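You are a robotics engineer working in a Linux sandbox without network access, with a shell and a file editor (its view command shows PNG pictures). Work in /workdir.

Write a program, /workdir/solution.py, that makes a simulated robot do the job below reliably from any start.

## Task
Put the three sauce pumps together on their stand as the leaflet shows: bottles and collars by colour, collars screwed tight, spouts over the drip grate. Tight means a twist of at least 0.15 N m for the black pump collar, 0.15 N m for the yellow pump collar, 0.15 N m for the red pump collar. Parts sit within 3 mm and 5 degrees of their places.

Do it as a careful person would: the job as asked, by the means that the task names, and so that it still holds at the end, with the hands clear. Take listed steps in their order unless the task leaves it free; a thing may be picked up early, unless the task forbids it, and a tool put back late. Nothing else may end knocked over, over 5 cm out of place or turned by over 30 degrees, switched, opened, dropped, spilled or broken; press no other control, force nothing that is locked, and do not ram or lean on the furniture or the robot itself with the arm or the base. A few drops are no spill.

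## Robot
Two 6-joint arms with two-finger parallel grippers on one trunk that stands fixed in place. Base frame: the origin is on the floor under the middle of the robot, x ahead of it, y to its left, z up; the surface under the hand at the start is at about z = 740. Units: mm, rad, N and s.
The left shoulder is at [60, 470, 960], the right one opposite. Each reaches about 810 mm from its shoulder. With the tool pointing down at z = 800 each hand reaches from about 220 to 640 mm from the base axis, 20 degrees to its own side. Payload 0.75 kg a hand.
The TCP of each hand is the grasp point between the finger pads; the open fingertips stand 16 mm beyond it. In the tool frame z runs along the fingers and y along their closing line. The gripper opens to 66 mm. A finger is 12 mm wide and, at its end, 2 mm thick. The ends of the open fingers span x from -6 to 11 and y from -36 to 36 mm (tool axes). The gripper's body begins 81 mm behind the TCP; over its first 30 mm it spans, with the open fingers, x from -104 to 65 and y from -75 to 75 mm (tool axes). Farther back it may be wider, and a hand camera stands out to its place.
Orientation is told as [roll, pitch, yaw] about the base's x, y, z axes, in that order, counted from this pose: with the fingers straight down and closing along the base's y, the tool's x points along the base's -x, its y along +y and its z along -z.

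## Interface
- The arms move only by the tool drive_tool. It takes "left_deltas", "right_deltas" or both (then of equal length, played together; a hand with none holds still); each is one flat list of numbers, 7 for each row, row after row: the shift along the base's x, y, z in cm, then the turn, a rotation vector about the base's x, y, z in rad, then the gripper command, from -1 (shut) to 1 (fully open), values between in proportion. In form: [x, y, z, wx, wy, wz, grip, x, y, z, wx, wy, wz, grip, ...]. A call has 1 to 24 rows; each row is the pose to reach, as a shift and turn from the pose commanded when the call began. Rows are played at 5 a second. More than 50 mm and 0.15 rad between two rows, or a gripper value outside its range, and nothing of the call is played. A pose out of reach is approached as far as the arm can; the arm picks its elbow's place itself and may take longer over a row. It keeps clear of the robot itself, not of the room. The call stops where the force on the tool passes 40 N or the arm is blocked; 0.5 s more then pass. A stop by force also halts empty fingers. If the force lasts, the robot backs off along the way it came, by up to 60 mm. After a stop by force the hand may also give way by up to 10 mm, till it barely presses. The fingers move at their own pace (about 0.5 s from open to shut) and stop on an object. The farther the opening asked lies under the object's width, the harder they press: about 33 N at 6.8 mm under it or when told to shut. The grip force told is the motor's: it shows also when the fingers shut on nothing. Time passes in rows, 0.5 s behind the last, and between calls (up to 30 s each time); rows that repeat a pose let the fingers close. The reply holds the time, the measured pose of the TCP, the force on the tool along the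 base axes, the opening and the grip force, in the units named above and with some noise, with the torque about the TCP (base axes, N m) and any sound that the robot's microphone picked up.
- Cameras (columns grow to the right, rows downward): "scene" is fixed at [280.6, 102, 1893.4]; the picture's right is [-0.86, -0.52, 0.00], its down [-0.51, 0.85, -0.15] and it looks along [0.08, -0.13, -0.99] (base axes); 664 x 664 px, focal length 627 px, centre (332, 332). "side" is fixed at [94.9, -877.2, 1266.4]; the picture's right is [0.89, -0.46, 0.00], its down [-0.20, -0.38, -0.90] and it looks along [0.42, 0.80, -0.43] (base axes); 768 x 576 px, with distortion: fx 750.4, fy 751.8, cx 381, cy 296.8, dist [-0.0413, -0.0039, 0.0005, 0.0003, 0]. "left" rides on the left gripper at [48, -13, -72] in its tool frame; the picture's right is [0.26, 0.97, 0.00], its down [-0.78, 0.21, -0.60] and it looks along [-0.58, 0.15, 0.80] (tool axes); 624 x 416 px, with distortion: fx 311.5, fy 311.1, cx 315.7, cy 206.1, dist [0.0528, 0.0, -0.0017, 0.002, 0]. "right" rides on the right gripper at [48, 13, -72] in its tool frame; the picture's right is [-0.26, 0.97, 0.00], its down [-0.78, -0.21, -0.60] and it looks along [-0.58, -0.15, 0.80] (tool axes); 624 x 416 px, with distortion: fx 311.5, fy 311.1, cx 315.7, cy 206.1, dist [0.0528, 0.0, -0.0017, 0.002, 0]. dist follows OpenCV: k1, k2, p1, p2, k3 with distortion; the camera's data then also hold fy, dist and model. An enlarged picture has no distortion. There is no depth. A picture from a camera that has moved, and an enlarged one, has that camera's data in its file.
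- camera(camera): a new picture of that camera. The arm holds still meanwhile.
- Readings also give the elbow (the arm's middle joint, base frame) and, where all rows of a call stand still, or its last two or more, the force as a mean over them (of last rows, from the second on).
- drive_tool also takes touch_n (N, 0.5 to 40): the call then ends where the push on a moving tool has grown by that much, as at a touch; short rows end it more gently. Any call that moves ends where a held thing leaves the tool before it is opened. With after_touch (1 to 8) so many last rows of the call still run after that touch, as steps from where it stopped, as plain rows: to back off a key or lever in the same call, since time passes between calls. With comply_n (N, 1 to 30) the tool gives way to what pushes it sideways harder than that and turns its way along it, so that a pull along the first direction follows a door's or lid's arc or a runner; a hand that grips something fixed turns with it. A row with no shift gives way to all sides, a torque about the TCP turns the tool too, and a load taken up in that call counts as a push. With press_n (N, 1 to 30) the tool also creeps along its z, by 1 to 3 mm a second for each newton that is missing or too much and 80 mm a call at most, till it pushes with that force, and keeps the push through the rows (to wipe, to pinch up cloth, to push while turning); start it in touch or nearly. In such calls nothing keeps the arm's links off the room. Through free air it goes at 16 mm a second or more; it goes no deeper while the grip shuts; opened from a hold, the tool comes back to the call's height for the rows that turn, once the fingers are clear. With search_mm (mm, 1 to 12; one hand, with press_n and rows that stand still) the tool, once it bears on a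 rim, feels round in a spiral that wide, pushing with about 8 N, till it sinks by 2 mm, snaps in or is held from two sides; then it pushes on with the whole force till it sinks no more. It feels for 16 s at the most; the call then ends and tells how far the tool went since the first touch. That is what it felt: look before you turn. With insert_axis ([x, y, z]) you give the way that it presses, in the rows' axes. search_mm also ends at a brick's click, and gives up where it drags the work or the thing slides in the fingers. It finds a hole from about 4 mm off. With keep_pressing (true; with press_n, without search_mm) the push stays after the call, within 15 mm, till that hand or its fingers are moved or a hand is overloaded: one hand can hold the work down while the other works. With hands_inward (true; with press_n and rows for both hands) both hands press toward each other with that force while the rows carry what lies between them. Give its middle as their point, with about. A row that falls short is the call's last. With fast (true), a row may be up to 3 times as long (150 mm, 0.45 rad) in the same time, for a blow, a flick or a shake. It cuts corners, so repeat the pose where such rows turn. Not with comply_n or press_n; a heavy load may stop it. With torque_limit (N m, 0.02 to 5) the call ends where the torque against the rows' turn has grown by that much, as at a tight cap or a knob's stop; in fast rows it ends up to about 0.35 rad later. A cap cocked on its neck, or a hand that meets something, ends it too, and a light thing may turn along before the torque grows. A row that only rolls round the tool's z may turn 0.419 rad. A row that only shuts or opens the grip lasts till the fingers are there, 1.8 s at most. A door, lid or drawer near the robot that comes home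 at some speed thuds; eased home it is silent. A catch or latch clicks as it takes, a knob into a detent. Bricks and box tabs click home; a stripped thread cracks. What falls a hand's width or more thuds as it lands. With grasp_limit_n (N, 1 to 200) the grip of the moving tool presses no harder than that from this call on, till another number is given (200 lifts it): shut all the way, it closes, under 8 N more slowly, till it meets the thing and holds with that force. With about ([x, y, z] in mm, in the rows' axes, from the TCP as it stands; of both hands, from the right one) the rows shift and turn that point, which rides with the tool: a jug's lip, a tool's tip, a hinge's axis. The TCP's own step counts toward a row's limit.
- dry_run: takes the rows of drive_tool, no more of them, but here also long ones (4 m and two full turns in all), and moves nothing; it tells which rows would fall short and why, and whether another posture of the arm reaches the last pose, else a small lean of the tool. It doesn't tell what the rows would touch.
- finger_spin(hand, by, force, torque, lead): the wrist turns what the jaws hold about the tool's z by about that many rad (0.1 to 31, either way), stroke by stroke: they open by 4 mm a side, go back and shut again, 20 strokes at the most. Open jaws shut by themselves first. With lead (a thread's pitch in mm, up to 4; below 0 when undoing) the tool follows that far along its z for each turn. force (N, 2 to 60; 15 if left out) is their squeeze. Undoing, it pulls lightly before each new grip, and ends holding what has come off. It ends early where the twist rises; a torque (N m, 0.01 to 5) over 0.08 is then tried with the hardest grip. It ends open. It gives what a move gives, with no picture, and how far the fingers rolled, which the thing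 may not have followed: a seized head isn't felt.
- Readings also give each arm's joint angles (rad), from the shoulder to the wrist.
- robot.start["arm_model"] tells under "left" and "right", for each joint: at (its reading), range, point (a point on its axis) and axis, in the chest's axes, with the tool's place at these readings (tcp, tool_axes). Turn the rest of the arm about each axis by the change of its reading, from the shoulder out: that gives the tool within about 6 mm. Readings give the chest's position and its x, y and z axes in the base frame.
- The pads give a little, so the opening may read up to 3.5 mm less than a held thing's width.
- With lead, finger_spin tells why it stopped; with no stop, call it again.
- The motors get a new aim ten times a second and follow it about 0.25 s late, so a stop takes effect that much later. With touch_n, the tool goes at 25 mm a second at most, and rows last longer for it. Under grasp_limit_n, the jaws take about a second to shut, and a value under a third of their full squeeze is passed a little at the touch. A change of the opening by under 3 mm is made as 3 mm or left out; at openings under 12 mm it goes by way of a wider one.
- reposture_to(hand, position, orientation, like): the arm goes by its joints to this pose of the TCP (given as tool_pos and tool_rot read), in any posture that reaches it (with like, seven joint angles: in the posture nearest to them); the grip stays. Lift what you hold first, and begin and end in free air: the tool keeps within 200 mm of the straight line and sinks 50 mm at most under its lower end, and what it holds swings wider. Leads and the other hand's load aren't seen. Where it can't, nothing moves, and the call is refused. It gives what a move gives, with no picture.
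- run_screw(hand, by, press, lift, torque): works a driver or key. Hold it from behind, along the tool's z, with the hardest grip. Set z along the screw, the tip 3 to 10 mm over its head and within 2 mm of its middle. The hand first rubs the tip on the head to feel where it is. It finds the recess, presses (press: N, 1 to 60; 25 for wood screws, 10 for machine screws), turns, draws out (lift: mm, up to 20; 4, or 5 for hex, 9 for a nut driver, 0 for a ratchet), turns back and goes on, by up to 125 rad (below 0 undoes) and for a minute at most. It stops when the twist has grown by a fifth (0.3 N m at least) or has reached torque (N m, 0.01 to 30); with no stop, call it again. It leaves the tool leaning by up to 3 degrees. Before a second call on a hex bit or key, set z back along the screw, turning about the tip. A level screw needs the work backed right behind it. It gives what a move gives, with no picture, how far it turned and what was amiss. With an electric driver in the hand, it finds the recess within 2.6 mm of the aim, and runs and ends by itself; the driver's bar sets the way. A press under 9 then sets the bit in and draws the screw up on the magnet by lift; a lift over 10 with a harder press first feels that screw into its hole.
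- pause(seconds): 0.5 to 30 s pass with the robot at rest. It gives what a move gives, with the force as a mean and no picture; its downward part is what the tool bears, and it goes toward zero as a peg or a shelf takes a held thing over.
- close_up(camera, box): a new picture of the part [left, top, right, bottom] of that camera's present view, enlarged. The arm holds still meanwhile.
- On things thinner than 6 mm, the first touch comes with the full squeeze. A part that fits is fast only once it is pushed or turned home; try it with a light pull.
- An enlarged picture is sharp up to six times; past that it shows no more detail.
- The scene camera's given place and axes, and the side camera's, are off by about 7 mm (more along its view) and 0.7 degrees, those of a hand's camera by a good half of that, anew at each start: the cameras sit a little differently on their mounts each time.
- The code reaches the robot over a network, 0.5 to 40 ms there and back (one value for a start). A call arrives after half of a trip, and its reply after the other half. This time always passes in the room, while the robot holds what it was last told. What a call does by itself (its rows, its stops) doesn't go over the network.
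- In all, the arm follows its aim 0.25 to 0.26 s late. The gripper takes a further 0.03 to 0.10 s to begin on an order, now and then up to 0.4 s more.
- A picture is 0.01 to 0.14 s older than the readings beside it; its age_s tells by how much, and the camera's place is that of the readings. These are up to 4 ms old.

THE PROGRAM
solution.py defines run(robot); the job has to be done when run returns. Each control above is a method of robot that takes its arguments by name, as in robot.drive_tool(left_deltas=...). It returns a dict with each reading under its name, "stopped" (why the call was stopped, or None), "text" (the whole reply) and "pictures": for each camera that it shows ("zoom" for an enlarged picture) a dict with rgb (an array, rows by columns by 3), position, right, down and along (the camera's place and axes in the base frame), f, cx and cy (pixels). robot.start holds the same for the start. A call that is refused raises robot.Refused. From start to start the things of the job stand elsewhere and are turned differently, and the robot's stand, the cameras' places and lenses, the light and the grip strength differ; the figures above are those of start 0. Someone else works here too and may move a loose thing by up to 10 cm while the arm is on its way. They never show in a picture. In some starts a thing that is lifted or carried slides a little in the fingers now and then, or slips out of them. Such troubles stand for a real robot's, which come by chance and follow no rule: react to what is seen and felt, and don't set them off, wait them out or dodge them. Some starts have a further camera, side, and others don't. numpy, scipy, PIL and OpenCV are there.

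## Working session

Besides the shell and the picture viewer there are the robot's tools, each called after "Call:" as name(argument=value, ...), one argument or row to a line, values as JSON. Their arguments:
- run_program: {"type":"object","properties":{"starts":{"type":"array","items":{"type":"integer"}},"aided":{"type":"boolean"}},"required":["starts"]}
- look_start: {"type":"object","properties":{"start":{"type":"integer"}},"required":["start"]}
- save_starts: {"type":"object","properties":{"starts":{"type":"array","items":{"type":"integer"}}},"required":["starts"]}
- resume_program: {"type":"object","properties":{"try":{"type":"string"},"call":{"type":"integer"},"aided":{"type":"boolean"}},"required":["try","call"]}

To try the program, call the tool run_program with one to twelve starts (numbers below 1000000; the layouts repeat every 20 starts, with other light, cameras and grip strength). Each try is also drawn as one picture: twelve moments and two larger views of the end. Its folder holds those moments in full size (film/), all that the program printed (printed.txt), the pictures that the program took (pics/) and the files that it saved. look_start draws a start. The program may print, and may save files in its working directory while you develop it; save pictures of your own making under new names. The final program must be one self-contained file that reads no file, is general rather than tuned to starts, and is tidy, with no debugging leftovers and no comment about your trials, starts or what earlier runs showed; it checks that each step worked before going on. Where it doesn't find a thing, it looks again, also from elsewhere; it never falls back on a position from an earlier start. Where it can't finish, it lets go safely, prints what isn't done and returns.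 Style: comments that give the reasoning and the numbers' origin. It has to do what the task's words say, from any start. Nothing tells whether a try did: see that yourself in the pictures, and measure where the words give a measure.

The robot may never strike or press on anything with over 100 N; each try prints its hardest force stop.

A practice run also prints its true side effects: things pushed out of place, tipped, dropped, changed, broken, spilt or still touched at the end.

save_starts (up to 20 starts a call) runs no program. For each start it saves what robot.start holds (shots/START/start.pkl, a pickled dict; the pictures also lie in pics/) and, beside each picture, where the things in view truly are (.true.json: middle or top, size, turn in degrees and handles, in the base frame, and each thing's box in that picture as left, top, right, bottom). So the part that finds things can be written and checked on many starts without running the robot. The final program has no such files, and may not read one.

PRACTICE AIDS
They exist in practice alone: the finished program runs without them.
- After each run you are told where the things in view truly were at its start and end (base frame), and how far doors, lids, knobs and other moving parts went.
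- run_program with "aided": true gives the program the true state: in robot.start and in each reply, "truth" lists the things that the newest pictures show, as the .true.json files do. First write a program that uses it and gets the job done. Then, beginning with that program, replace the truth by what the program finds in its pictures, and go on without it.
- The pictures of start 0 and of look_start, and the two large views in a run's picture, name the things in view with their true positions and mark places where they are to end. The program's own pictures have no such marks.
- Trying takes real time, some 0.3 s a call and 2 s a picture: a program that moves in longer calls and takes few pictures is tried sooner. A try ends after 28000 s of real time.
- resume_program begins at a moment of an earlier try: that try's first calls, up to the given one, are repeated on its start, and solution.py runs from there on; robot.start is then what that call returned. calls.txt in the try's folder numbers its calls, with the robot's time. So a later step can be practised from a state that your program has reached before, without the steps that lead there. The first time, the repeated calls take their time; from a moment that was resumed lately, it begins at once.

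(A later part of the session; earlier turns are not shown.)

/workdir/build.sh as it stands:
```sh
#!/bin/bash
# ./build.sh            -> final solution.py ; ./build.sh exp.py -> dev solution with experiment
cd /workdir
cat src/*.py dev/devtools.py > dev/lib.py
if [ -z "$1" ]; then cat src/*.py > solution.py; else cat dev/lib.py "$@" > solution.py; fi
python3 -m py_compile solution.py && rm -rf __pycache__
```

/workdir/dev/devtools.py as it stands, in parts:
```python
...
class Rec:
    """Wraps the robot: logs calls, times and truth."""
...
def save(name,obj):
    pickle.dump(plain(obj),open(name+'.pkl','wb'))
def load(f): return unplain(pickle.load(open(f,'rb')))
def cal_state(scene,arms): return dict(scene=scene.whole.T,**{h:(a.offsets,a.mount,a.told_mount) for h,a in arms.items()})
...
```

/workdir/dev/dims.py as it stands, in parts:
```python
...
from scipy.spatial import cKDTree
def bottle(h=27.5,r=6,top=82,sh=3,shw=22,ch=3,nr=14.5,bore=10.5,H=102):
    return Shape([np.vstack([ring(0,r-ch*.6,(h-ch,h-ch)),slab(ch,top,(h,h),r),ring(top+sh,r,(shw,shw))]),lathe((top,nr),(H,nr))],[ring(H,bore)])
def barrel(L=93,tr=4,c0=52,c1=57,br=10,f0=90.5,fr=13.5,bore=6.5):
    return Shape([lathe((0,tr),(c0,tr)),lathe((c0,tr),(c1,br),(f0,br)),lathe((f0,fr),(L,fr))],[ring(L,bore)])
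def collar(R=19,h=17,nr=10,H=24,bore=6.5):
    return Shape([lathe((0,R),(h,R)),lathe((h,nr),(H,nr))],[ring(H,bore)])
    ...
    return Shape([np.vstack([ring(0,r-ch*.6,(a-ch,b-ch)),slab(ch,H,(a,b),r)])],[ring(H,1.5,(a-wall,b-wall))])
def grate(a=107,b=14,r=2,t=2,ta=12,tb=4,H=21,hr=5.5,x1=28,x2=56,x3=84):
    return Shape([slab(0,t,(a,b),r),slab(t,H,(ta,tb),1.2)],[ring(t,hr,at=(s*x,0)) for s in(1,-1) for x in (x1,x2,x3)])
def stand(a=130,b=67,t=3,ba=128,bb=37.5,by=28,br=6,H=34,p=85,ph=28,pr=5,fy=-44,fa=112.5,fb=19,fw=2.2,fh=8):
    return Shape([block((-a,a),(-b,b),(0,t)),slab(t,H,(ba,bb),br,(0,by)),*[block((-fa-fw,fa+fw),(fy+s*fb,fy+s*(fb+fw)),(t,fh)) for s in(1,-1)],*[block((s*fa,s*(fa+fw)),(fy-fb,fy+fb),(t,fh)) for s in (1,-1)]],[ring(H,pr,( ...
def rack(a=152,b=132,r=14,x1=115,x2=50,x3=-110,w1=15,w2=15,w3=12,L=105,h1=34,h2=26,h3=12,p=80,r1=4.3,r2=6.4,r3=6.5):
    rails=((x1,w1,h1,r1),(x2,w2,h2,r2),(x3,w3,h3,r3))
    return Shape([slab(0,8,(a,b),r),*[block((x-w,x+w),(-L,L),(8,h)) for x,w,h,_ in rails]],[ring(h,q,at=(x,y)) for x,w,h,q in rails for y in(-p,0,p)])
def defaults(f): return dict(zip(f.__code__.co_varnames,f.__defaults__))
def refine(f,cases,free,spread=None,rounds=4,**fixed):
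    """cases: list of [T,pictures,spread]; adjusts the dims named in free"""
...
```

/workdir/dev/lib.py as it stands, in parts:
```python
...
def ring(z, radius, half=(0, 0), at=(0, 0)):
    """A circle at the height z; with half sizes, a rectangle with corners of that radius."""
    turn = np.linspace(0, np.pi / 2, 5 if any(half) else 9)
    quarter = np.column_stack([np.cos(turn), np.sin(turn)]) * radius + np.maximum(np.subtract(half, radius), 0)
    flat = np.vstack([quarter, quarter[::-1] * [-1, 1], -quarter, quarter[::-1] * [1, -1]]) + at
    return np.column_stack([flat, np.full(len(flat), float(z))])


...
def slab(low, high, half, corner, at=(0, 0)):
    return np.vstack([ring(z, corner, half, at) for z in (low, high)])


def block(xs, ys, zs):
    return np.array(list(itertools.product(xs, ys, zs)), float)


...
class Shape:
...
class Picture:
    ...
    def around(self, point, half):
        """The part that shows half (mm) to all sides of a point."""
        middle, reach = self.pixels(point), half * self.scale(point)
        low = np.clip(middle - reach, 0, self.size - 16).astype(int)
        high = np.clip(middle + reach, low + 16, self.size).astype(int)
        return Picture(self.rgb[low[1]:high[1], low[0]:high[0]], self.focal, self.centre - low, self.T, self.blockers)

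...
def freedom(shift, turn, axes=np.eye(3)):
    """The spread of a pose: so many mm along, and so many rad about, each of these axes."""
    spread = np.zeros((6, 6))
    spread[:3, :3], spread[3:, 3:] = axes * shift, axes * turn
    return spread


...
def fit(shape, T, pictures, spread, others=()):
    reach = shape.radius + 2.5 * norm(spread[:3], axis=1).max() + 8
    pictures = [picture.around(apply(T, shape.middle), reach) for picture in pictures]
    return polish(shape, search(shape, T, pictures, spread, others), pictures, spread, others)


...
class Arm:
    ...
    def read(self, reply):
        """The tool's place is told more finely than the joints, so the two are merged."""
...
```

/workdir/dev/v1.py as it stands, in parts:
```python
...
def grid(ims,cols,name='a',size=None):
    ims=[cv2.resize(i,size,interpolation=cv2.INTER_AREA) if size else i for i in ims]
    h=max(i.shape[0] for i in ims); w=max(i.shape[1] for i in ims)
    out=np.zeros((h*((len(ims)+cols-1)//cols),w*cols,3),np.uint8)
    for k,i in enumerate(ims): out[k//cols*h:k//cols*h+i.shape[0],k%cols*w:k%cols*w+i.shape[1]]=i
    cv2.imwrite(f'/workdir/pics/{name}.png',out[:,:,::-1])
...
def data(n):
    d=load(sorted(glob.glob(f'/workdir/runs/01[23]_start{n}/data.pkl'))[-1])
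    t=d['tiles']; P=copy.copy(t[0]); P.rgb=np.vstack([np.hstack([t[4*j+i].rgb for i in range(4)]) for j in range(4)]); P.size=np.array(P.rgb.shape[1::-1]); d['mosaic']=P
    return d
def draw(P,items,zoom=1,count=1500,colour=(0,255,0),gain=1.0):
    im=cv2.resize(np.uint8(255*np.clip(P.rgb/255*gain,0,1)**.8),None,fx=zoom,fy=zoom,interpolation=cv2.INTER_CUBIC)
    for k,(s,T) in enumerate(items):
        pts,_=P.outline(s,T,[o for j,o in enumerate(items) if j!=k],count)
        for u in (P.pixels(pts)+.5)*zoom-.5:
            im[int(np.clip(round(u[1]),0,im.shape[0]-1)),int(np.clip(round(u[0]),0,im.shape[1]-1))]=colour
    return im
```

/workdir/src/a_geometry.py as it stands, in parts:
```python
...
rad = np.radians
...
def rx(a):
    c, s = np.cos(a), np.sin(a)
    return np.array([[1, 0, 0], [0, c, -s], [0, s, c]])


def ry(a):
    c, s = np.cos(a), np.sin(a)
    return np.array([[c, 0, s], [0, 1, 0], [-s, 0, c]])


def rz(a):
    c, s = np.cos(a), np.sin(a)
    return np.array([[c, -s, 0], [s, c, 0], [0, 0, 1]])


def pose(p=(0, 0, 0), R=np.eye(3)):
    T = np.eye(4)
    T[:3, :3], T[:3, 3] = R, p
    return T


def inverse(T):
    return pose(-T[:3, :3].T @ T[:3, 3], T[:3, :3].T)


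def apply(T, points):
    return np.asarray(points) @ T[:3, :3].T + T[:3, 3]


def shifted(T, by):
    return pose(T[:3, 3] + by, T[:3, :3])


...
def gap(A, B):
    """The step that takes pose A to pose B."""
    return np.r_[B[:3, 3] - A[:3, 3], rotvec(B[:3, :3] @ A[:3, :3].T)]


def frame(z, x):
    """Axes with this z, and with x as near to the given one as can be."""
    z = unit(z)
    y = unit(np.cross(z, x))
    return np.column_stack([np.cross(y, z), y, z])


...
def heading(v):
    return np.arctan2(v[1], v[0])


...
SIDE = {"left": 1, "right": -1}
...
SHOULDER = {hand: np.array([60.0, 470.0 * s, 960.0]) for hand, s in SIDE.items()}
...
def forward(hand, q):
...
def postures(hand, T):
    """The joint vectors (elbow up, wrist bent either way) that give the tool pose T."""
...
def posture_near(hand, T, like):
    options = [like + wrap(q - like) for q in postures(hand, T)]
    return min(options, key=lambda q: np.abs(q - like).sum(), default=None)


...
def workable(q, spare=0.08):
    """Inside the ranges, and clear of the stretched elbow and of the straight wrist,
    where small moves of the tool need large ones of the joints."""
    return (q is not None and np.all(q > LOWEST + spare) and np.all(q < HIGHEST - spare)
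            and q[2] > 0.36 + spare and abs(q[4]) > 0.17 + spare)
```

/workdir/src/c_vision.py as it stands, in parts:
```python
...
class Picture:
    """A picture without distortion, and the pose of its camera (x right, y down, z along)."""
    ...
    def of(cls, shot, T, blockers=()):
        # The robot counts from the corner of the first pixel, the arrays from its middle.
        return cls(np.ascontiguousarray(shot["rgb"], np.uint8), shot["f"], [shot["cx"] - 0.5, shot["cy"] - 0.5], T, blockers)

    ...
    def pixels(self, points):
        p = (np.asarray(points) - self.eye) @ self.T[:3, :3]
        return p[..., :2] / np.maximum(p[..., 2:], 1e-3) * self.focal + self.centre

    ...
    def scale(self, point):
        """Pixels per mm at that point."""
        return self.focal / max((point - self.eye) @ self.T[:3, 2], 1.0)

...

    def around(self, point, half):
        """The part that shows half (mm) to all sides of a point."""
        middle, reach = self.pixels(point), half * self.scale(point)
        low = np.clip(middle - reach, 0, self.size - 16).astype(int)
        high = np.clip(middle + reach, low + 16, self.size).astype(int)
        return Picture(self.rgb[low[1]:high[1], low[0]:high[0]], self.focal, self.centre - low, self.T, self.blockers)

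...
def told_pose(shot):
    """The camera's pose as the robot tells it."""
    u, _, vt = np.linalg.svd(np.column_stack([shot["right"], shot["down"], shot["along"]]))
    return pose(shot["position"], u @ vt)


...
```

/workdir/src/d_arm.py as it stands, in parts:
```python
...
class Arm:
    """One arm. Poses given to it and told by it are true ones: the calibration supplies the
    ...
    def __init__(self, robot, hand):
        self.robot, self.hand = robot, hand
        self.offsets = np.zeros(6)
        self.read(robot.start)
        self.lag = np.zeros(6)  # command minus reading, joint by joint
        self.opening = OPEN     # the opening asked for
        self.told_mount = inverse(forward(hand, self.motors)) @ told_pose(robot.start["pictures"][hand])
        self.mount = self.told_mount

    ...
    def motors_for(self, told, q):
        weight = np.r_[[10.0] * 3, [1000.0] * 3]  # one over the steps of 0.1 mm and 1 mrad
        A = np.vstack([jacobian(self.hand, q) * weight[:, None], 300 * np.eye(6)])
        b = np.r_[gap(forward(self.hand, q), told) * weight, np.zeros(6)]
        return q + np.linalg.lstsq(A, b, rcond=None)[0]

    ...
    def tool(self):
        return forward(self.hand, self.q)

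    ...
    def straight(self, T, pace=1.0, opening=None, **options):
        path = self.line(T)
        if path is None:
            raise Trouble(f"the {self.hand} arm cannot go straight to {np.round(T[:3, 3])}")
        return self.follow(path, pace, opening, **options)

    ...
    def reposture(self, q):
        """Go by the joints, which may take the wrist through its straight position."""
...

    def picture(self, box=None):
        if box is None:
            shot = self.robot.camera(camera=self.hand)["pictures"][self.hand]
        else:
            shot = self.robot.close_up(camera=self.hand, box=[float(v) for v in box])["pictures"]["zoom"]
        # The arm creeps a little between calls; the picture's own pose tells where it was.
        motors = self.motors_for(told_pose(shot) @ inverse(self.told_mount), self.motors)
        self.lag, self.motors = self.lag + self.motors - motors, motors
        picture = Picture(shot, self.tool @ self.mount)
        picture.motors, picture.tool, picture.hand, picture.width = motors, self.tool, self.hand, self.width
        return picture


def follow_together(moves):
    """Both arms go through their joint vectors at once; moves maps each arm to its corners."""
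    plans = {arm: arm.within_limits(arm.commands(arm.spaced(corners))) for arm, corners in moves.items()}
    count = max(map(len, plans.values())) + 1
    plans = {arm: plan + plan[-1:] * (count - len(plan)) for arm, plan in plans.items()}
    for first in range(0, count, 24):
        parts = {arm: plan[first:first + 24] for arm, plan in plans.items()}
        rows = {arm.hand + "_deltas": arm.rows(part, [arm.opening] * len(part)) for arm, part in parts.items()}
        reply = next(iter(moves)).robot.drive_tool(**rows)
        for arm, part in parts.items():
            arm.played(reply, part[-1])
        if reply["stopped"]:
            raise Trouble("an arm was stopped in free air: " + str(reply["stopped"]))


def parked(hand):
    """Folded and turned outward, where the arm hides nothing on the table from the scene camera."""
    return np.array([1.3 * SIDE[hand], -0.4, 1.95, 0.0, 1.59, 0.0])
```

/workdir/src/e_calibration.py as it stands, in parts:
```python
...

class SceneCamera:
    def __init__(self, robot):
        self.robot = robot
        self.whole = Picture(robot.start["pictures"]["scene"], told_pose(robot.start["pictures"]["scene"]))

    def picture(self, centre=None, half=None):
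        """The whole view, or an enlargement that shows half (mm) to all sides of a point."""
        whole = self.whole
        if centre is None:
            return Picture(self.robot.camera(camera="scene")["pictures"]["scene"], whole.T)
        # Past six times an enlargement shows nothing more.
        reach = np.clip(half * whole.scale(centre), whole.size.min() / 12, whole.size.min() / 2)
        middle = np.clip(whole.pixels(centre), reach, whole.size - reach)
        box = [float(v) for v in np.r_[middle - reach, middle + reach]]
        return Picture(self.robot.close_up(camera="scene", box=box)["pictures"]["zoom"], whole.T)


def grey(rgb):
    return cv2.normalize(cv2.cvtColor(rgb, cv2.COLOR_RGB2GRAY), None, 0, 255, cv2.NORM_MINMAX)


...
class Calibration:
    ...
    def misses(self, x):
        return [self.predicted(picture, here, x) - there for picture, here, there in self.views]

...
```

View /workdir/pics/a.png

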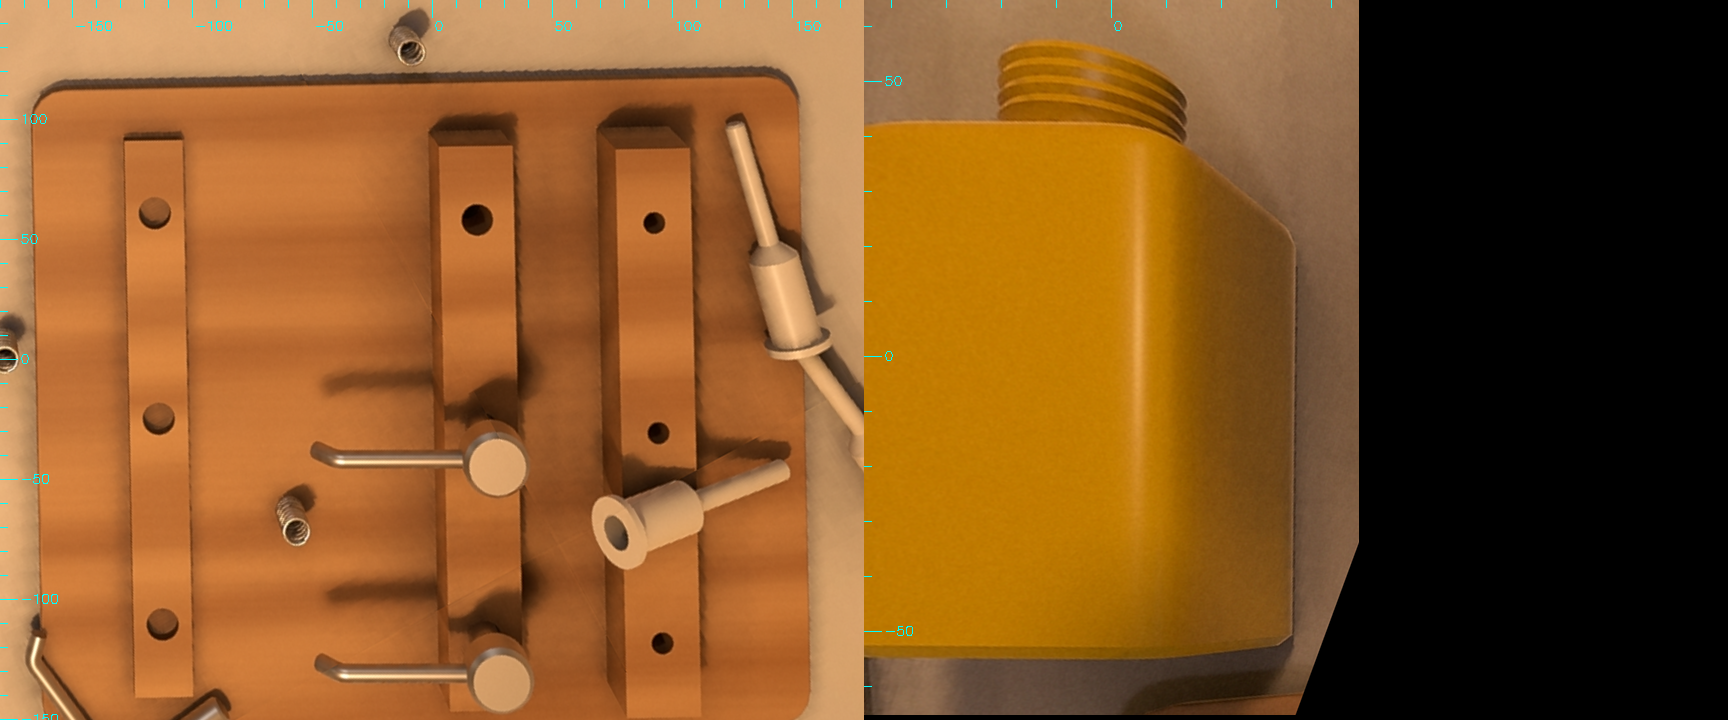

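```bash
cd /workdir; sed -i 's/def rack(a=152,b=132,r=14,x1=115,x2=50,x3=-110,w1=15,w2=15,w3=12,L=105,h1=34,h2=26,h3=12,p=80,/def rack(a=160,b=140,r=14,x1=91,x2=21,x3=-108,w1=15,w2=15,w3=12,L=119,L3=116,h1=36,h2=29,h3=12,p=85,/; s/rails=((x1,w1,h1,r1),(x2,w2,h2,r2),(x3,w3,h3,r3))/rails=((x1,w1,h1,r1),(x2,w2,h2,r2),(x3,w3,h3,r3)); Ls={x1:L,x2:L,x3:L3}/; s/block((x-w,x+w),(-L,L),(8,h))/block((x-w,x+w),(-Ls[x],Ls[x]),(8,h))/' dev/dims.py
cat > dev/an13.py <<'E'
from dims import *
D=[data(n) for n in range(10)]
for d in D: del d['tiles']
d13=load('runs/010_start13/data.pkl')['out']
sp=freedom(2,.004); sp[5,5]=.02
def cases(name,f,h,z=748,**kw):
    out=[]
    for d in D:
        for t,P,_ in d['out']:
            if name in t['name'] and t['tilt']==0 and abs(t['foot_top_z'][0]-z)<.6:
                T=pose(np.array(t['centre'])-Z*h,rz(rad(t['yaw']))); T,sh=fit(f(**kw),T,[P],sp); out.append([T,[P],sp])
    return out
ims=[]
c=cases('bottle',bottle,51); p=refine(bottle,c,['r','top','ch','nr','bore','H'],rounds=6); ims.append(draw(c[-2][1][0],[(bottle(**p),c[-2][0])]));ims.append(draw(c[-4][1][0],[(bottle(**p),c[-4][0])]))
c=cases('stand',stand,17,740)
s2=freedom([3,3,.01],[.0001,.0001,.02])
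for d in D:
    t=[t for t in d['truth'] if 'stand' in t['name']][0]; P=d['mosaic'].around(np.array(t['centre']),170)
    T,sh=fit(stand(),pose(np.array(t['centre'])-Z*17,rz(rad(t['yaw']))),[P],s2); c.append([T,[P],sp])
p=refine(stand,c,'t ba bb by br p ph pr fy fa fb fw fh'.split(),rounds=6); ims.append(draw(c[-4][1][0],[(stand(**p),c[-4][0])],count=4000)[150:564,:624]); ims.append(draw(c[3][1][0],[(stand(**p),c[3][0])],count=4000))
d=D[6]; P=d['mosaic'].around(np.array([463,-325,748]),230); T,sh=fit(rack(),pose((463,-325,740),rz(rad(-1))),[P],s2); c=[[T,[P],s2]]
pics=d13['rack'][2:]; T,sh=fit(rack(),pose((520,-195,740),rz(rad(1))),[d13['rack'][0]],freedom([15,15,.01],[.0001,.0001,.05]));print(T[:3,3],sh)
for P in pics: c.append([fit(rack(),T,[P],s2)[0],[P],sp])
p=refine(rack,c,'a b r x1 x2 x3 w1 w2 w3 L L3 h1 h2 h3 p r1 r2 r3'.split(),rounds=8); ims.append(draw(c[0][1][0],[(rack(**p),c[0][0])],.6,count=4000)[80:494,:624]); ims.append(draw(c[2][1][0],[(rack(**p),c[2][0])],count=4000))
grid(ims,2,'a')
E
python3 dev/an13.py
```

```text
bottle r=7.77(0.06) top=81.34(0.19) ch=2.30(0.25) nr=14.55(0.02) bore=10.74(0.02) H=102.52(0.19)
stand t=4.59(0.12) ba=128.42(0.05) bb=37.05(0.02) by=28.57(0.04) br=5.19(0.20) p=85.27(0.04) ph=28.01(0.02) pr=4.92(0.15) fy=-43.33(0.03) fa=113.05(0.06) fb=19.08(0.03) fw=1.78(0.03) fh=8.34(0.13)
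[ 514.44 -211.44  740.  ] [np.float64(0.525065963060686)]
rack a=160.20(0.08) b=139.50(0.14) r=15.30(0.67) x1=90.42(0.11) x2=20.32(0.11) x3=-108.67(0.10) w1=15.10(0.06) w2=15.14(0.06) w3=12.71(0.07) L=119.27(0.25) L3=116.17(0.33) h1=38.09(0.19) h2=30.02(0.22) h3=12.60(0.40) p=85.24(0.19) r1=4.21(0.16) r2=6.26(0.15) r3=5.73(0.23)
```

View /workdir/pics/a.png

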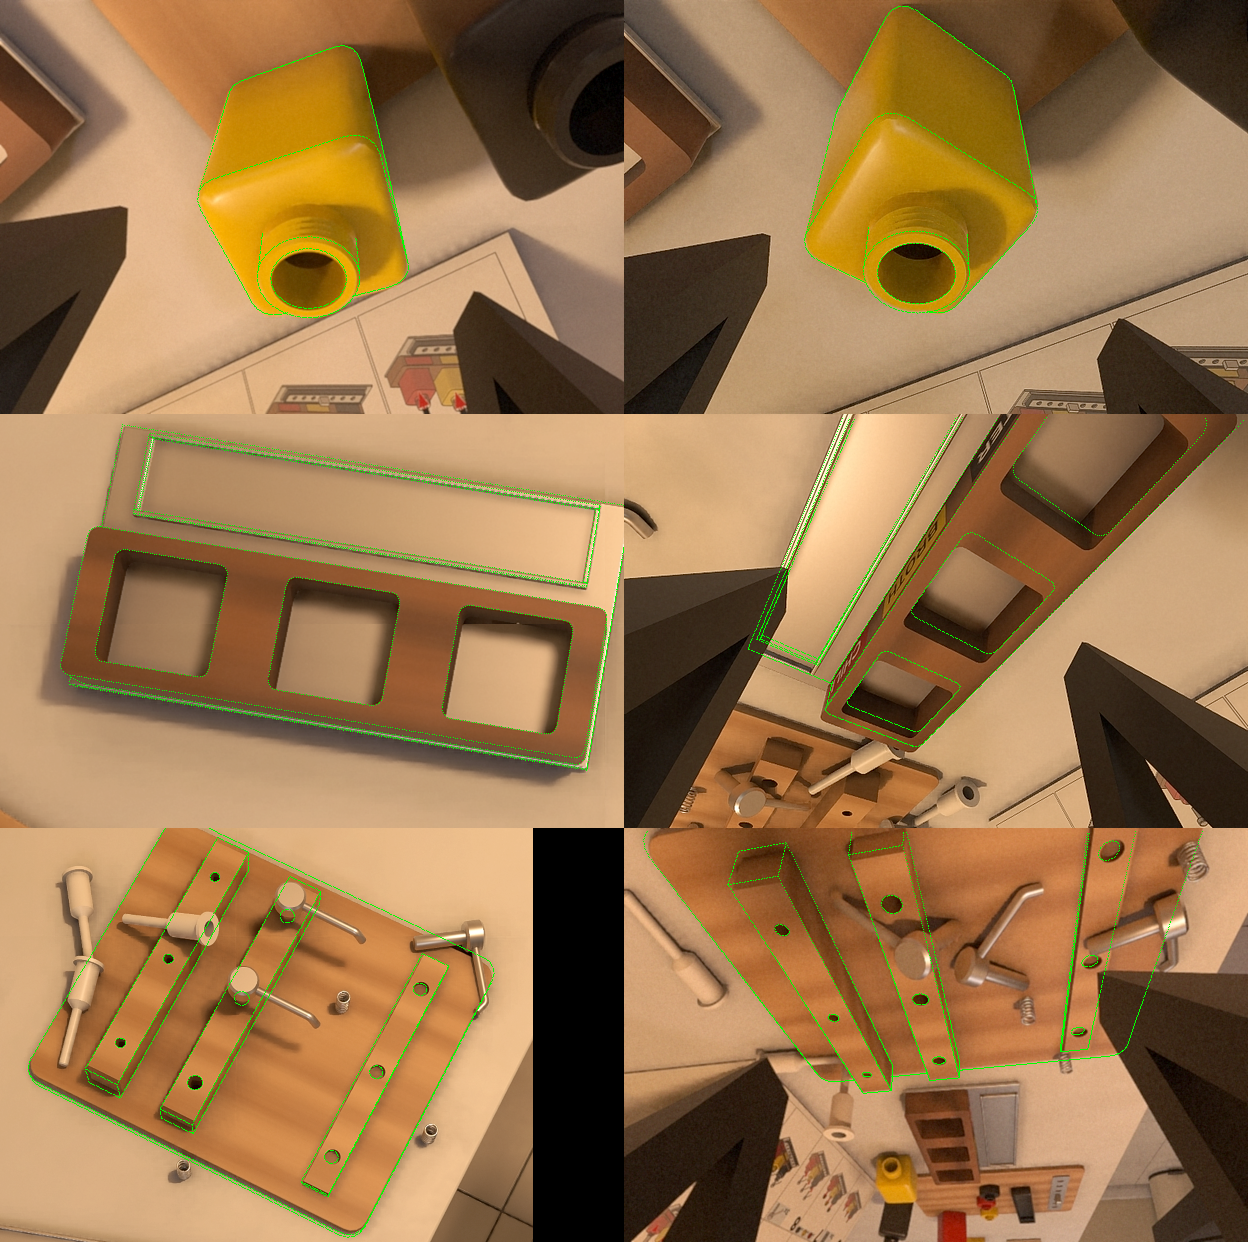

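```bash
cd /workdir; python3 - <<'E'
s=open('dev/dims.py').read()
i=s.index('def stand('); j=s.index('def rack(')
s=s[:i]+"""def stand(a=130,b=67,t=4,ba=128,bb=37,by=28.5,br=5,H=34,p=85,ph=28,pr=5,fy=-43.5,fa=113,fb=19,fw=2,fh=8):
    return Shape([block((-a,a),(-b,b),(0,t)),slab(t,H,(ba,bb),br,(0,by))],[ring(H,pr,(ph,ph),(x,by)) for x in(-p,0,p)]+[ring(fh,.1,(fa,fb),(0,fy))])
"""+s[j:]
s=s.replace("def bottle(h=27.5,r=6,top=82,sh=3,shw=22,ch=3,nr=14.5,bore=10.5,H=102)","def bottle(h=27.5,r=8,top=81.5,sh=3,shw=22,ch=2.5,nr=14.5,bore=10.75,H=102)")
s=s.replace("def barrel(L=93,tr=4,c0=52,c1=57,br=10,f0=90.5,fr=13.5,bore=6.5)","def barrel(L=93,tr=4,c0=50,c1=56,br=10,f0=90,fr=13.5,bore=6.65)")
s=s.replace("def grate(a=107,b=14,r=2,t=2,ta=12,tb=4,H=21,hr=5.5,","def grate(a=107,b=14,r=3,t=3,ta=12,tb=4,H=21,hr=6,")
s=s.replace("def collar(R=19,h=17,nr=10,","def collar(R=18.6,h=17,nr=9.7,")
open('dev/dims.py','w').write(s)
E
cat > dev/an13.py <<'E'
from dims import *
D=[data(n) for n in range(10)]
for d in D: del d['tiles']
d13=load('runs/010_start13/data.pkl')['out']
flat=freedom([4,4,.01],[.0001,.0001,.02])
for n,d in enumerate(D):
    line=[]
    for t,P,_ in d['out']:
        for name,f,h in (('bottle',bottle,51),('collar',collar,12),('grate',grate,10.5),('stand',stand,17),('head',head,30)):
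            if name in t['name'] and t['tilt']==0:
                T=pose(np.array(t['centre'])-Z*h,rz(rad(t['yaw'])))
                if name=='head': T=T@pose((0,29.5,0))
                A,sh=fit(f(),T,[P],flat); B,sh2=fit(f(),T,[d['mosaic']],flat)
                line.append(f"{name[:3]} h({gap(T,A)[0]:.1f},{gap(T,A)[1]:.1f} {sh[0]:.2f}) s({gap(T,B)[0]:.1f},{gap(T,B)[1]:.1f} {sh2[0]:.2f})")
    print(n,' | '.join(line))
E
python3 dev/an13.py
```

```text
0 sta h(5.0,3.1 0.86) s(4.0,6.2 0.90) | col h(3.6,5.6 0.78) s(2.7,7.0 0.85) | bot h(1.0,7.2 0.80) s(2.1,7.7 0.75) | gra h(1.6,3.8 0.72) s(1.1,5.9 0.96) | bot h(0.2,6.1 0.85) s(1.0,7.2 0.70)
1 sta h(-4.2,0.7 0.66) s(-5.3,0.8 0.91) | bot h(-4.4,0.4 0.59) s(-6.4,-0.4 0.62) | col h(-3.7,0.4 0.48) s(-5.0,-0.3 0.86) | bot h(-4.7,0.6 0.55) s(-5.7,-0.1 0.67) | bot h(-3.8,0.5 0.61) s(-5.8,-0.5 0.68)
2 sta h(1.1,-3.1 0.64) s(1.6,-2.7 0.81) | bot h(2.0,-2.9 0.52) s(1.9,-4.2 0.76) | col h(-0.3,-2.6 0.55) s(1.8,-4.6 0.84) | gra h(1.8,-2.7 0.76) s(3.6,-2.7 0.88) | bot h(0.9,-1.5 0.46) s(0.6,-6.3 0.67) | bot h(1.7,-3.2 0.48) s(1.9,-5.7 0.59)
3 sta h(-2.9,-6.1 0.52) s(-4.0,-10.2 0.95) | bot h(-0.4,-8.4 0.42) s(-3.3,-11.2 0.74) | col h(-2.1,-7.6 0.50) s(-2.7,-10.4 0.83) | gra h(0.4,-6.1 0.86) s(-2.7,-8.4 0.96) | bot h(-0.4,-9.1 0.43) s(-2.4,-11.0 0.65)
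4 sta h(-1.6,-8.0 0.50) s(0.2,-8.6 0.84) | bot h(1.9,-8.5 0.44) s(2.2,-8.7 0.66) | col h(1.4,-7.5 0.52) s(1.8,-8.0 0.83) | bot h(2.8,-9.9 0.32) s(2.6,-10.1 0.73) | gra h(2.8,-5.9 0.87) s(3.9,-7.8 0.95) | bot h(3.2,-8.4 0.45) s(3.5,-10.1 0.62)
5 sta h(7.8,-3.8 0.83) s(8.5,-3.1 0.89) | bot h(6.4,-4.4 0.68) s(7.4,-3.2 0.70) | col h(7.7,-2.0 0.61) s(7.0,-3.1 0.88) | gra h(7.5,-2.1 0.86) s(7.2,-3.5 0.95) | bot h(7.4,-3.3 0.73) s(7.0,-3.0 0.63)
6 sta h(2.1,-9.1 0.46) s(4.3,-9.8 0.72) | col h(8.1,-7.7 0.51) s(7.7,-10.1 0.89) | bot h(9.4,-10.5 0.53) s(7.3,-11.7 0.59) | bot h(9.2,-8.5 0.52) s(8.9,-10.9 0.68) | gra h(7.7,-7.1 0.93) s(9.1,-7.4 0.97)
7 sta h(7.9,0.5 0.55) s(8.1,3.4 0.87) | bot h(8.8,4.6 0.62) s(7.1,5.2 0.85) | bot h(8.5,4.6 0.53) s(5.9,5.7 0.79) | gra h(5.6,2.4 0.83) s(5.0,3.0 0.97) | bot h(7.2,6.4 0.67) s(5.9,5.8 0.75)
8 sta h(-7.2,-0.4 0.42) s(-5.3,-0.1 0.75) | col h(-9.7,0.3 0.56) s(-7.1,-2.1 0.85) | bot h(-8.0,-0.2 0.55) s(-7.5,-1.0 0.70) | gra h(-9.2,-1.2 0.78) s(-6.4,-3.3 0.87) | bot h(-8.7,0.2 0.34) s(-8.8,-1.7 0.57)
9 sta h(2.5,-3.2 0.55) s(2.4,-4.4 0.76) | bot h(2.9,-3.7 0.46) s(1.7,-6.6 0.54) | col h(0.7,-2.6 0.48) s(2.8,-5.3 0.83) | bot h(3.8,-2.8 0.37) s(2.7,-7.0 0.62) | gra h(0.9,-2.5 0.85) s(3.3,-5.5 0.92)
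```

```bash
cd /workdir; python3 - <<'E'
s=open('src/d_arm.py').read()
i=s.index('    def picture(self, box=None):'); j=s.index('def follow_together')
s=s[:i]+'''    def picture(self, centre=None, half=None):
        """The hand camera's whole view, or an enlargement that shows half (mm) about a point."""
        self.lens.T = self.tool @ self.mount
        shot = self.robot.close_up(camera=self.hand, box=self.lens.box(centre, half))["pictures"]["zoom"]
        # The arm creeps a little between calls; the picture's own pose tells where it was.
        motors = self.motors_for(told_pose(shot) @ inverse(self.told_mount), self.motors)
        self.lag, self.motors = self.lag + self.motors - motors, motors
        picture = Picture.of(shot, self.tool @ self.mount, [(gripper(round(self.width)), self.tool)])
        picture.motors, picture.tool, picture.hand, picture.width = motors, self.tool, self.hand, self.width
        return picture


'''+s[j:]
s=s.replace('''        self.told_mount = inverse(forward(hand, self.motors)) @ told_pose(robot.start["pictures"][hand])
''','''        self.lens = Picture.of(robot.start["pictures"][hand], told_pose(robot.start["pictures"][hand]))
        self.told_mount = inverse(forward(hand, self.motors)) @ self.lens.T
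''')
open('src/d_arm.py','w').write(s)
s=open('src/c_vision.py').read()
s=s.replace('''    def around(self, point, half):''','''    def box(self, point=None, half=None):
        """The box for an enlargement about a point. Past six times it would show nothing more."""
        if point is None:
            return [0, 0, *self.size.tolist()]
        reach = np.clip(half * self.scale(point) / self.size[1], 1 / 12, 1 / 2) * self.size
        middle = np.clip(self.pixels(point) + 0.5, reach, self.size - reach)
        return np.r_[middle - reach, middle + reach].tolist()

    def around(self, point, half):''')
open('src/c_vision.py','w').write(s)
s=open('src/e_calibration.py').read()
i=s.index('class SceneCamera:'); j=s.index('def grey(')
s=s[:i]+'''class SceneCamera:
    def __init__(self, robot):
        self.robot = robot
        self.whole = Picture.of(robot.start["pictures"]["scene"], told_pose(robot.start["pictures"]["scene"]))

    def enlarged(self, box):
        return Picture.of(self.robot.close_up(camera="scene", box=box)["pictures"]["zoom"], self.whole.T)

    def picture(self, centre=None, half=None):
        """The whole view, or an enlargement that shows half (mm) to all sides of a point."""
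        return self.enlarged(self.whole.box(centre, half))


'''+s[j:]
open('src/e_calibration.py','w').write(s)
E
cat >> src/b_shapes.py <<'E'


@functools.lru_cache(maxsize=None)
def gripper(opening):
    """The hand in its tool frame, as measured in pictures of it: two fingers that taper to
    their tips, the slide's housing, the camera, the block opposite it, and the wrist."""
    def finger(side):
        inner = opening / 2
        return np.vstack([block((-5, 9), side * np.array([inner, inner + 2.5]), [16]),
                          block((-24, 31), side * np.array([inner + 7, inner + 31]), [-62])])

    return Shape([finger(1), finger(-1), block((-35, 37), (-76, 76), (-112, -62)), block((36, 68), (-28, 28), (-110, -74)),
                  block((-112, -35), (-33, 33), (-140, -82)), block((-45, 45), (-40, 40), (-235, -112))])
E
cat > dev/e6.py <<'E'
def run(robot):
    robot=Rec(robot)
    arms={h:Arm(robot,h) for h in SIDE}; scene=SceneCamera(robot)
    for h,a in arms.items(): a.reposture(parked(h))
    c=Calibration(scene,arms); c.run()
    print('cal',len(c.views),[round(float(np.sqrt((m**2).mean())),2) for m in c.misses(c.x)])
    follow_together({a:[parked(h)] for h,a in arms.items()})
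    whole=scene.picture(); truth=robot.truth
    tiles=[scene.enlarged([166*i,166*j,166*i+166,166*j+166]) for j in range(4) for i in range(4)]
    S=np.array([t for t in truth if 'stand' in t['name']][0]['centre'])
    rng=np.random.default_rng(1); out=[]
    for h,a in arms.items():
        qs=[]
        while len(qs)<30:
            p=S+rng.normal(size=3)*[30,30,0] if len(qs)%3 else np.array([480,S[1]+SIDE[h]*290,750])+rng.normal(size=3)*[40,40,0]
            az=heading(p-SHOULDER[h])+rng.uniform(-1.4,1.4); d=rz(az)@ry(-rng.uniform(0,1.1))@-Z
            T=pose(p-d*rng.uniform(220,330),frame(d,rz(az)@Y)@rz(rng.uniform(-np.pi,np.pi))@rx(-.25))@inverse(a.mount)
            G=apply(T,gripper(66).corners)
            if G[:,2].min()<(875 if h=='left' else 840) or G[:,0].max()>660: continue
            q=[q for q in postures(h,T) if workable(q,.1) and abs(q[3])<1.9]
            if q: qs.append(q[0])
        while qs:
            q=min(qs,key=lambda q:np.abs(q-a.q).sum()); qs=[k for k in qs if k is not q]
            try:
                a.straight(shifted(a.tool,Z*max(0,1000-a.tool[2,3])))
            except Trouble: pass
            up=posture_near(h,shifted(forward(h,q),Z*80),q)
            try:
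                if up is not None: a.reposture(up)
                a.reposture(q)
            except robot.Refused as e: continue
            out.append(a.picture())
        a.reposture(parked(h))
    save('data',dict(cal=cal_state(scene,arms),whole=whole,tiles=tiles,truth=truth,out=out,x=c.x,told=c.told,middle=c.middle,leaflet=c.print,views=[(v[0].hand,v[0].motors,v[0].focal,v[0].centre,v[1],v[2]) for v in c.views]))
E
./build.sh dev/e6.py
```

```text
(no output)
```

Call:
run_program(
  starts=[3,14,16],
  aided=true,
)

```text
start 3: the program ran to its end; ended at 266 s after 266 calls; force stops 0; side effects: none; picture: runs/013_start3/film.png
truly, at the start (base frame, mm): sauce stand middle [500.0, -10.0, 757.0], turned -90.0 degrees; black sauce bottle middle [662.0, 308.0, 795.0], turned -145.0 degrees; pump barrel middle [542.0, -200.0, 759.0], turned 156.0 degrees; pump spring middle [436.0, -330.0, 759.0], turned 63.0 degrees; pump head middle [493.0, -276.0, 761.0], turned 89.0 degrees; yellow sauce bottle middle [578.0, 189.0, 799.0], turned -82.0 degrees; pump barrel middle [651.0, -234.0, 749.0], turned -162.0 degrees; pump spring middle [394.0, -158.0, 751.0], turned 155.0 degrees; pump head middle [331.0, -99.0, 747.0], turned 140.0 degrees; red sauce bottle middle [564.0, 354.0, 799.0], turned 67.0 degrees; pump barrel middle [662.0, -290.0, 753.0], turned -96.0 degrees; pump spring middle [309.0, -213.0, 759.0], turned 61.0 degrees; pump head middle [429.0, -433.0, 755.0], turned -37.0 degrees; drip gutter middle [415.0, 320.0, 756.0], turned -93.0 degrees; drip grate middle [323.0, 322.0, 758.0], turned 90.0 degrees; black pump collar middle [480.0, 232.0, 760.0], turned -93.0 degrees
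truly, at the end (base frame, mm): sauce stand middle [500.0, -10.0, 757.0], turned -90.0 degrees; black sauce bottle middle [662.0, 308.0, 795.0], turned -145.0 degrees; pump barrel middle [542.0, -200.0, 759.0], turned 156.0 degrees; pump spring middle [436.0, -330.0, 759.0], turned 63.0 degrees; pump head middle [493.0, -276.0, 761.0], turned 89.0 degrees; yellow sauce bottle middle [578.0, 189.0, 799.0], turned -82.0 degrees; pump barrel middle [651.0, -234.0, 749.0], turned -162.0 degrees; pump spring middle [394.0, -158.0, 751.0], turned 155.0 degrees; pump head middle [331.0, -99.0, 747.0], turned 140.0 degrees; red sauce bottle middle [564.0, 354.0, 799.0], turned 67.0 degrees; pump barrel middle [662.0, -290.0, 753.0], turned -96.0 degrees; pump spring middle [309.0, -213.0, 759.0], turned 61.0 degrees; pump head middle [429.0, -433.0, 755.0], turned -37.0 degrees; drip gutter middle [415.0, 320.0, 756.0], turned -93.0 degrees; drip grate middle [323.0, 322.0, 758.0], turned 90.0 degrees; black pump collar middle [480.0, 232.0, 760.0], turned -93.0 degrees
cal 12 [0.17, 0.17, 0.18, 0.23, 0.11, 0.22, 0.12, 0.12, 0.15, 0.19, 0.23, 0.24]

start 14: the program ran to its end; ended at 263 s after 270 calls; force stops 0; side effects: none; picture: runs/013_start14/film.png
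truly, at the start (base frame, mm): sauce stand middle [523.0, -33.0, 757.0], turned 172.0 degrees; black sauce bottle middle [710.0, 226.0, 795.0], turned 61.0 degrees; pump barrel middle [670.0, -452.0, 754.0], turned -118.0 degrees; pump spring middle [504.0, -223.0, 759.0], turned -48.0 degrees; pump head middle [343.0, -394.0, 753.0], turned -57.0 degrees; yellow sauce bottle middle [624.0, 171.0, 799.0], turned -89.0 degrees; pump barrel middle [679.0, -323.0, 753.0], turned 113.0 degrees; pump spring middle [337.0, -233.0, 746.0], turned -96.0 degrees; pump head middle [493.0, -349.0, 777.0], turned -96.0 degrees; red sauce bottle middle [650.0, 335.0, 799.0], turned -85.0 degrees; pump barrel middle [660.0, -367.0, 757.0], turned -44.0 degrees; pump spring middle [429.0, -298.0, 759.0], turned 159.0 degrees; pump head middle [442.0, -414.0, 756.0], turned 113.0 degrees; drip gutter middle [468.0, 253.0, 756.0], turned -89.0 degrees; drip grate middle [401.0, 252.0, 758.0], turned -89.0 degrees; black pump collar middle [554.0, 115.0, 759.0], turned 6.0 degrees
truly, at the end (base frame, mm): sauce stand middle [523.0, -33.0, 757.0], turned 172.0 degrees; black sauce bottle middle [710.0, 226.0, 795.0], turned 61.0 degrees; pump barrel middle [670.0, -452.0, 754.0], turned -118.0 degrees; pump spring middle [504.0, -223.0, 759.0], turned -48.0 degrees; pump head middle [343.0, -394.0, 753.0], turned -57.0 degrees; yellow sauce bottle middle [624.0, 171.0, 799.0], turned -89.0 degrees; pump barrel middle [679.0, -323.0, 753.0], turned 113.0 degrees; pump spring middle [337.0, -233.0, 746.0], turned -96.0 degrees; pump head middle [493.0, -349.0, 777.0], turned -96.0 degrees; red sauce bottle middle [650.0, 335.0, 799.0], turned -85.0 degrees; pump barrel middle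 [660.0, -367.0, 757.0], turned -44.0 degrees; pump spring middle [429.0, -298.0, 759.0], turned 159.0 degrees; pump head middle [442.0, -414.0, 756.0], turned 113.0 degrees; drip gutter middle [468.0, 253.0, 756.0], turned -89.0 degrees; drip grate middle [401.0, 252.0, 758.0], turned -89.0 degrees; black pump collar middle [554.0, 115.0, 759.0], turned 6.0 degrees
cal 12 [0.19, 0.16, 0.16, 0.13, 0.1, 0.16, 0.17, 0.13, 0.08, 0.15, 0.2, 0.18]

start 16: the program ran to its end; ended at 268 s after 274 calls; force stops 0; side effects: none; picture: runs/013_start16/film.png
truly, at the start (base frame, mm): sauce stand middle [493.0, -74.0, 757.0], turned -15.0 degrees; black sauce bottle middle [656.0, 220.0, 799.0], turned 108.0 degrees; pump barrel middle [598.0, -403.0, 787.0], turned -60.0 degrees; pump spring middle [392.0, -409.0, 759.0], turned -177.0 degrees; pump head middle [524.0, -301.0, 755.0], turned -173.0 degrees; yellow sauce bottle middle [663.0, 99.0, 799.0], turned -179.0 degrees; pump barrel middle [745.0, -378.0, 749.0], turned 20.0 degrees; pump spring middle [345.0, -377.0, 751.0], turned -56.0 degrees; pump head middle [520.0, -359.0, 777.0], turned -93.0 degrees; red sauce bottle middle [770.0, 257.0, 791.0], turned -163.0 degrees; pump barrel middle [716.0, -442.0, 752.0], turned -93.0 degrees; pump spring middle [406.0, -305.0, 759.0], turned 127.0 degrees; pump head middle [453.0, -274.0, 757.0], turned -120.0 degrees; drip gutter middle [473.0, 227.0, 756.0], turned -90.0 degrees; drip grate middle [406.0, 228.0, 758.0], turned -90.0 degrees; black pump collar middle [552.0, 120.0, 760.0], turned -6.0 degrees
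truly, at the end (base frame, mm): sauce stand middle [493.0, -74.0, 757.0], turned -15.0 degrees; black sauce bottle middle [656.0, 220.0, 799.0], turned 108.0 degrees; pump barrel middle [598.0, -403.0, 787.0], turned -60.0 degrees; pump spring middle [392.0, -409.0, 759.0], turned -177.0 degrees; pump head middle [524.0, -301.0, 755.0], turned -173.0 degrees; yellow sauce bottle middle [663.0, 99.0, 799.0], turned -179.0 degrees; pump barrel middle [745.0, -378.0, 749.0], turned 20.0 degrees; pump spring middle [345.0, -377.0, 751.0], turned -56.0 degrees; pump head middle [520.0, -359.0, 777.0], turned -93.0 degrees; red sauce bottle middle [770.0, 257.0, 791.0], turned -163.0 degrees; pump barrel middle [716.0, -442.0, 752.0], turned -93.0 degrees; pump spring middle [406.0, -305.0, 759.0], turned 127.0 degrees; pump head middle [453.0, -274.0, 757.0], turned -120.0 degrees; drip gutter middle [473.0, 227.0, 756.0], turned -90.0 degrees; drip grate middle [406.0, 228.0, 758.0], turned -90.0 degrees; black pump collar middle [552.0, 120.0, 760.0], turned -6.0 degrees
cal 12 [0.17, 0.13, 0.12, 0.1, 0.15, 0.12, 0.11, 0.14, 0.08, 0.09, 0.12, 0.16]
```

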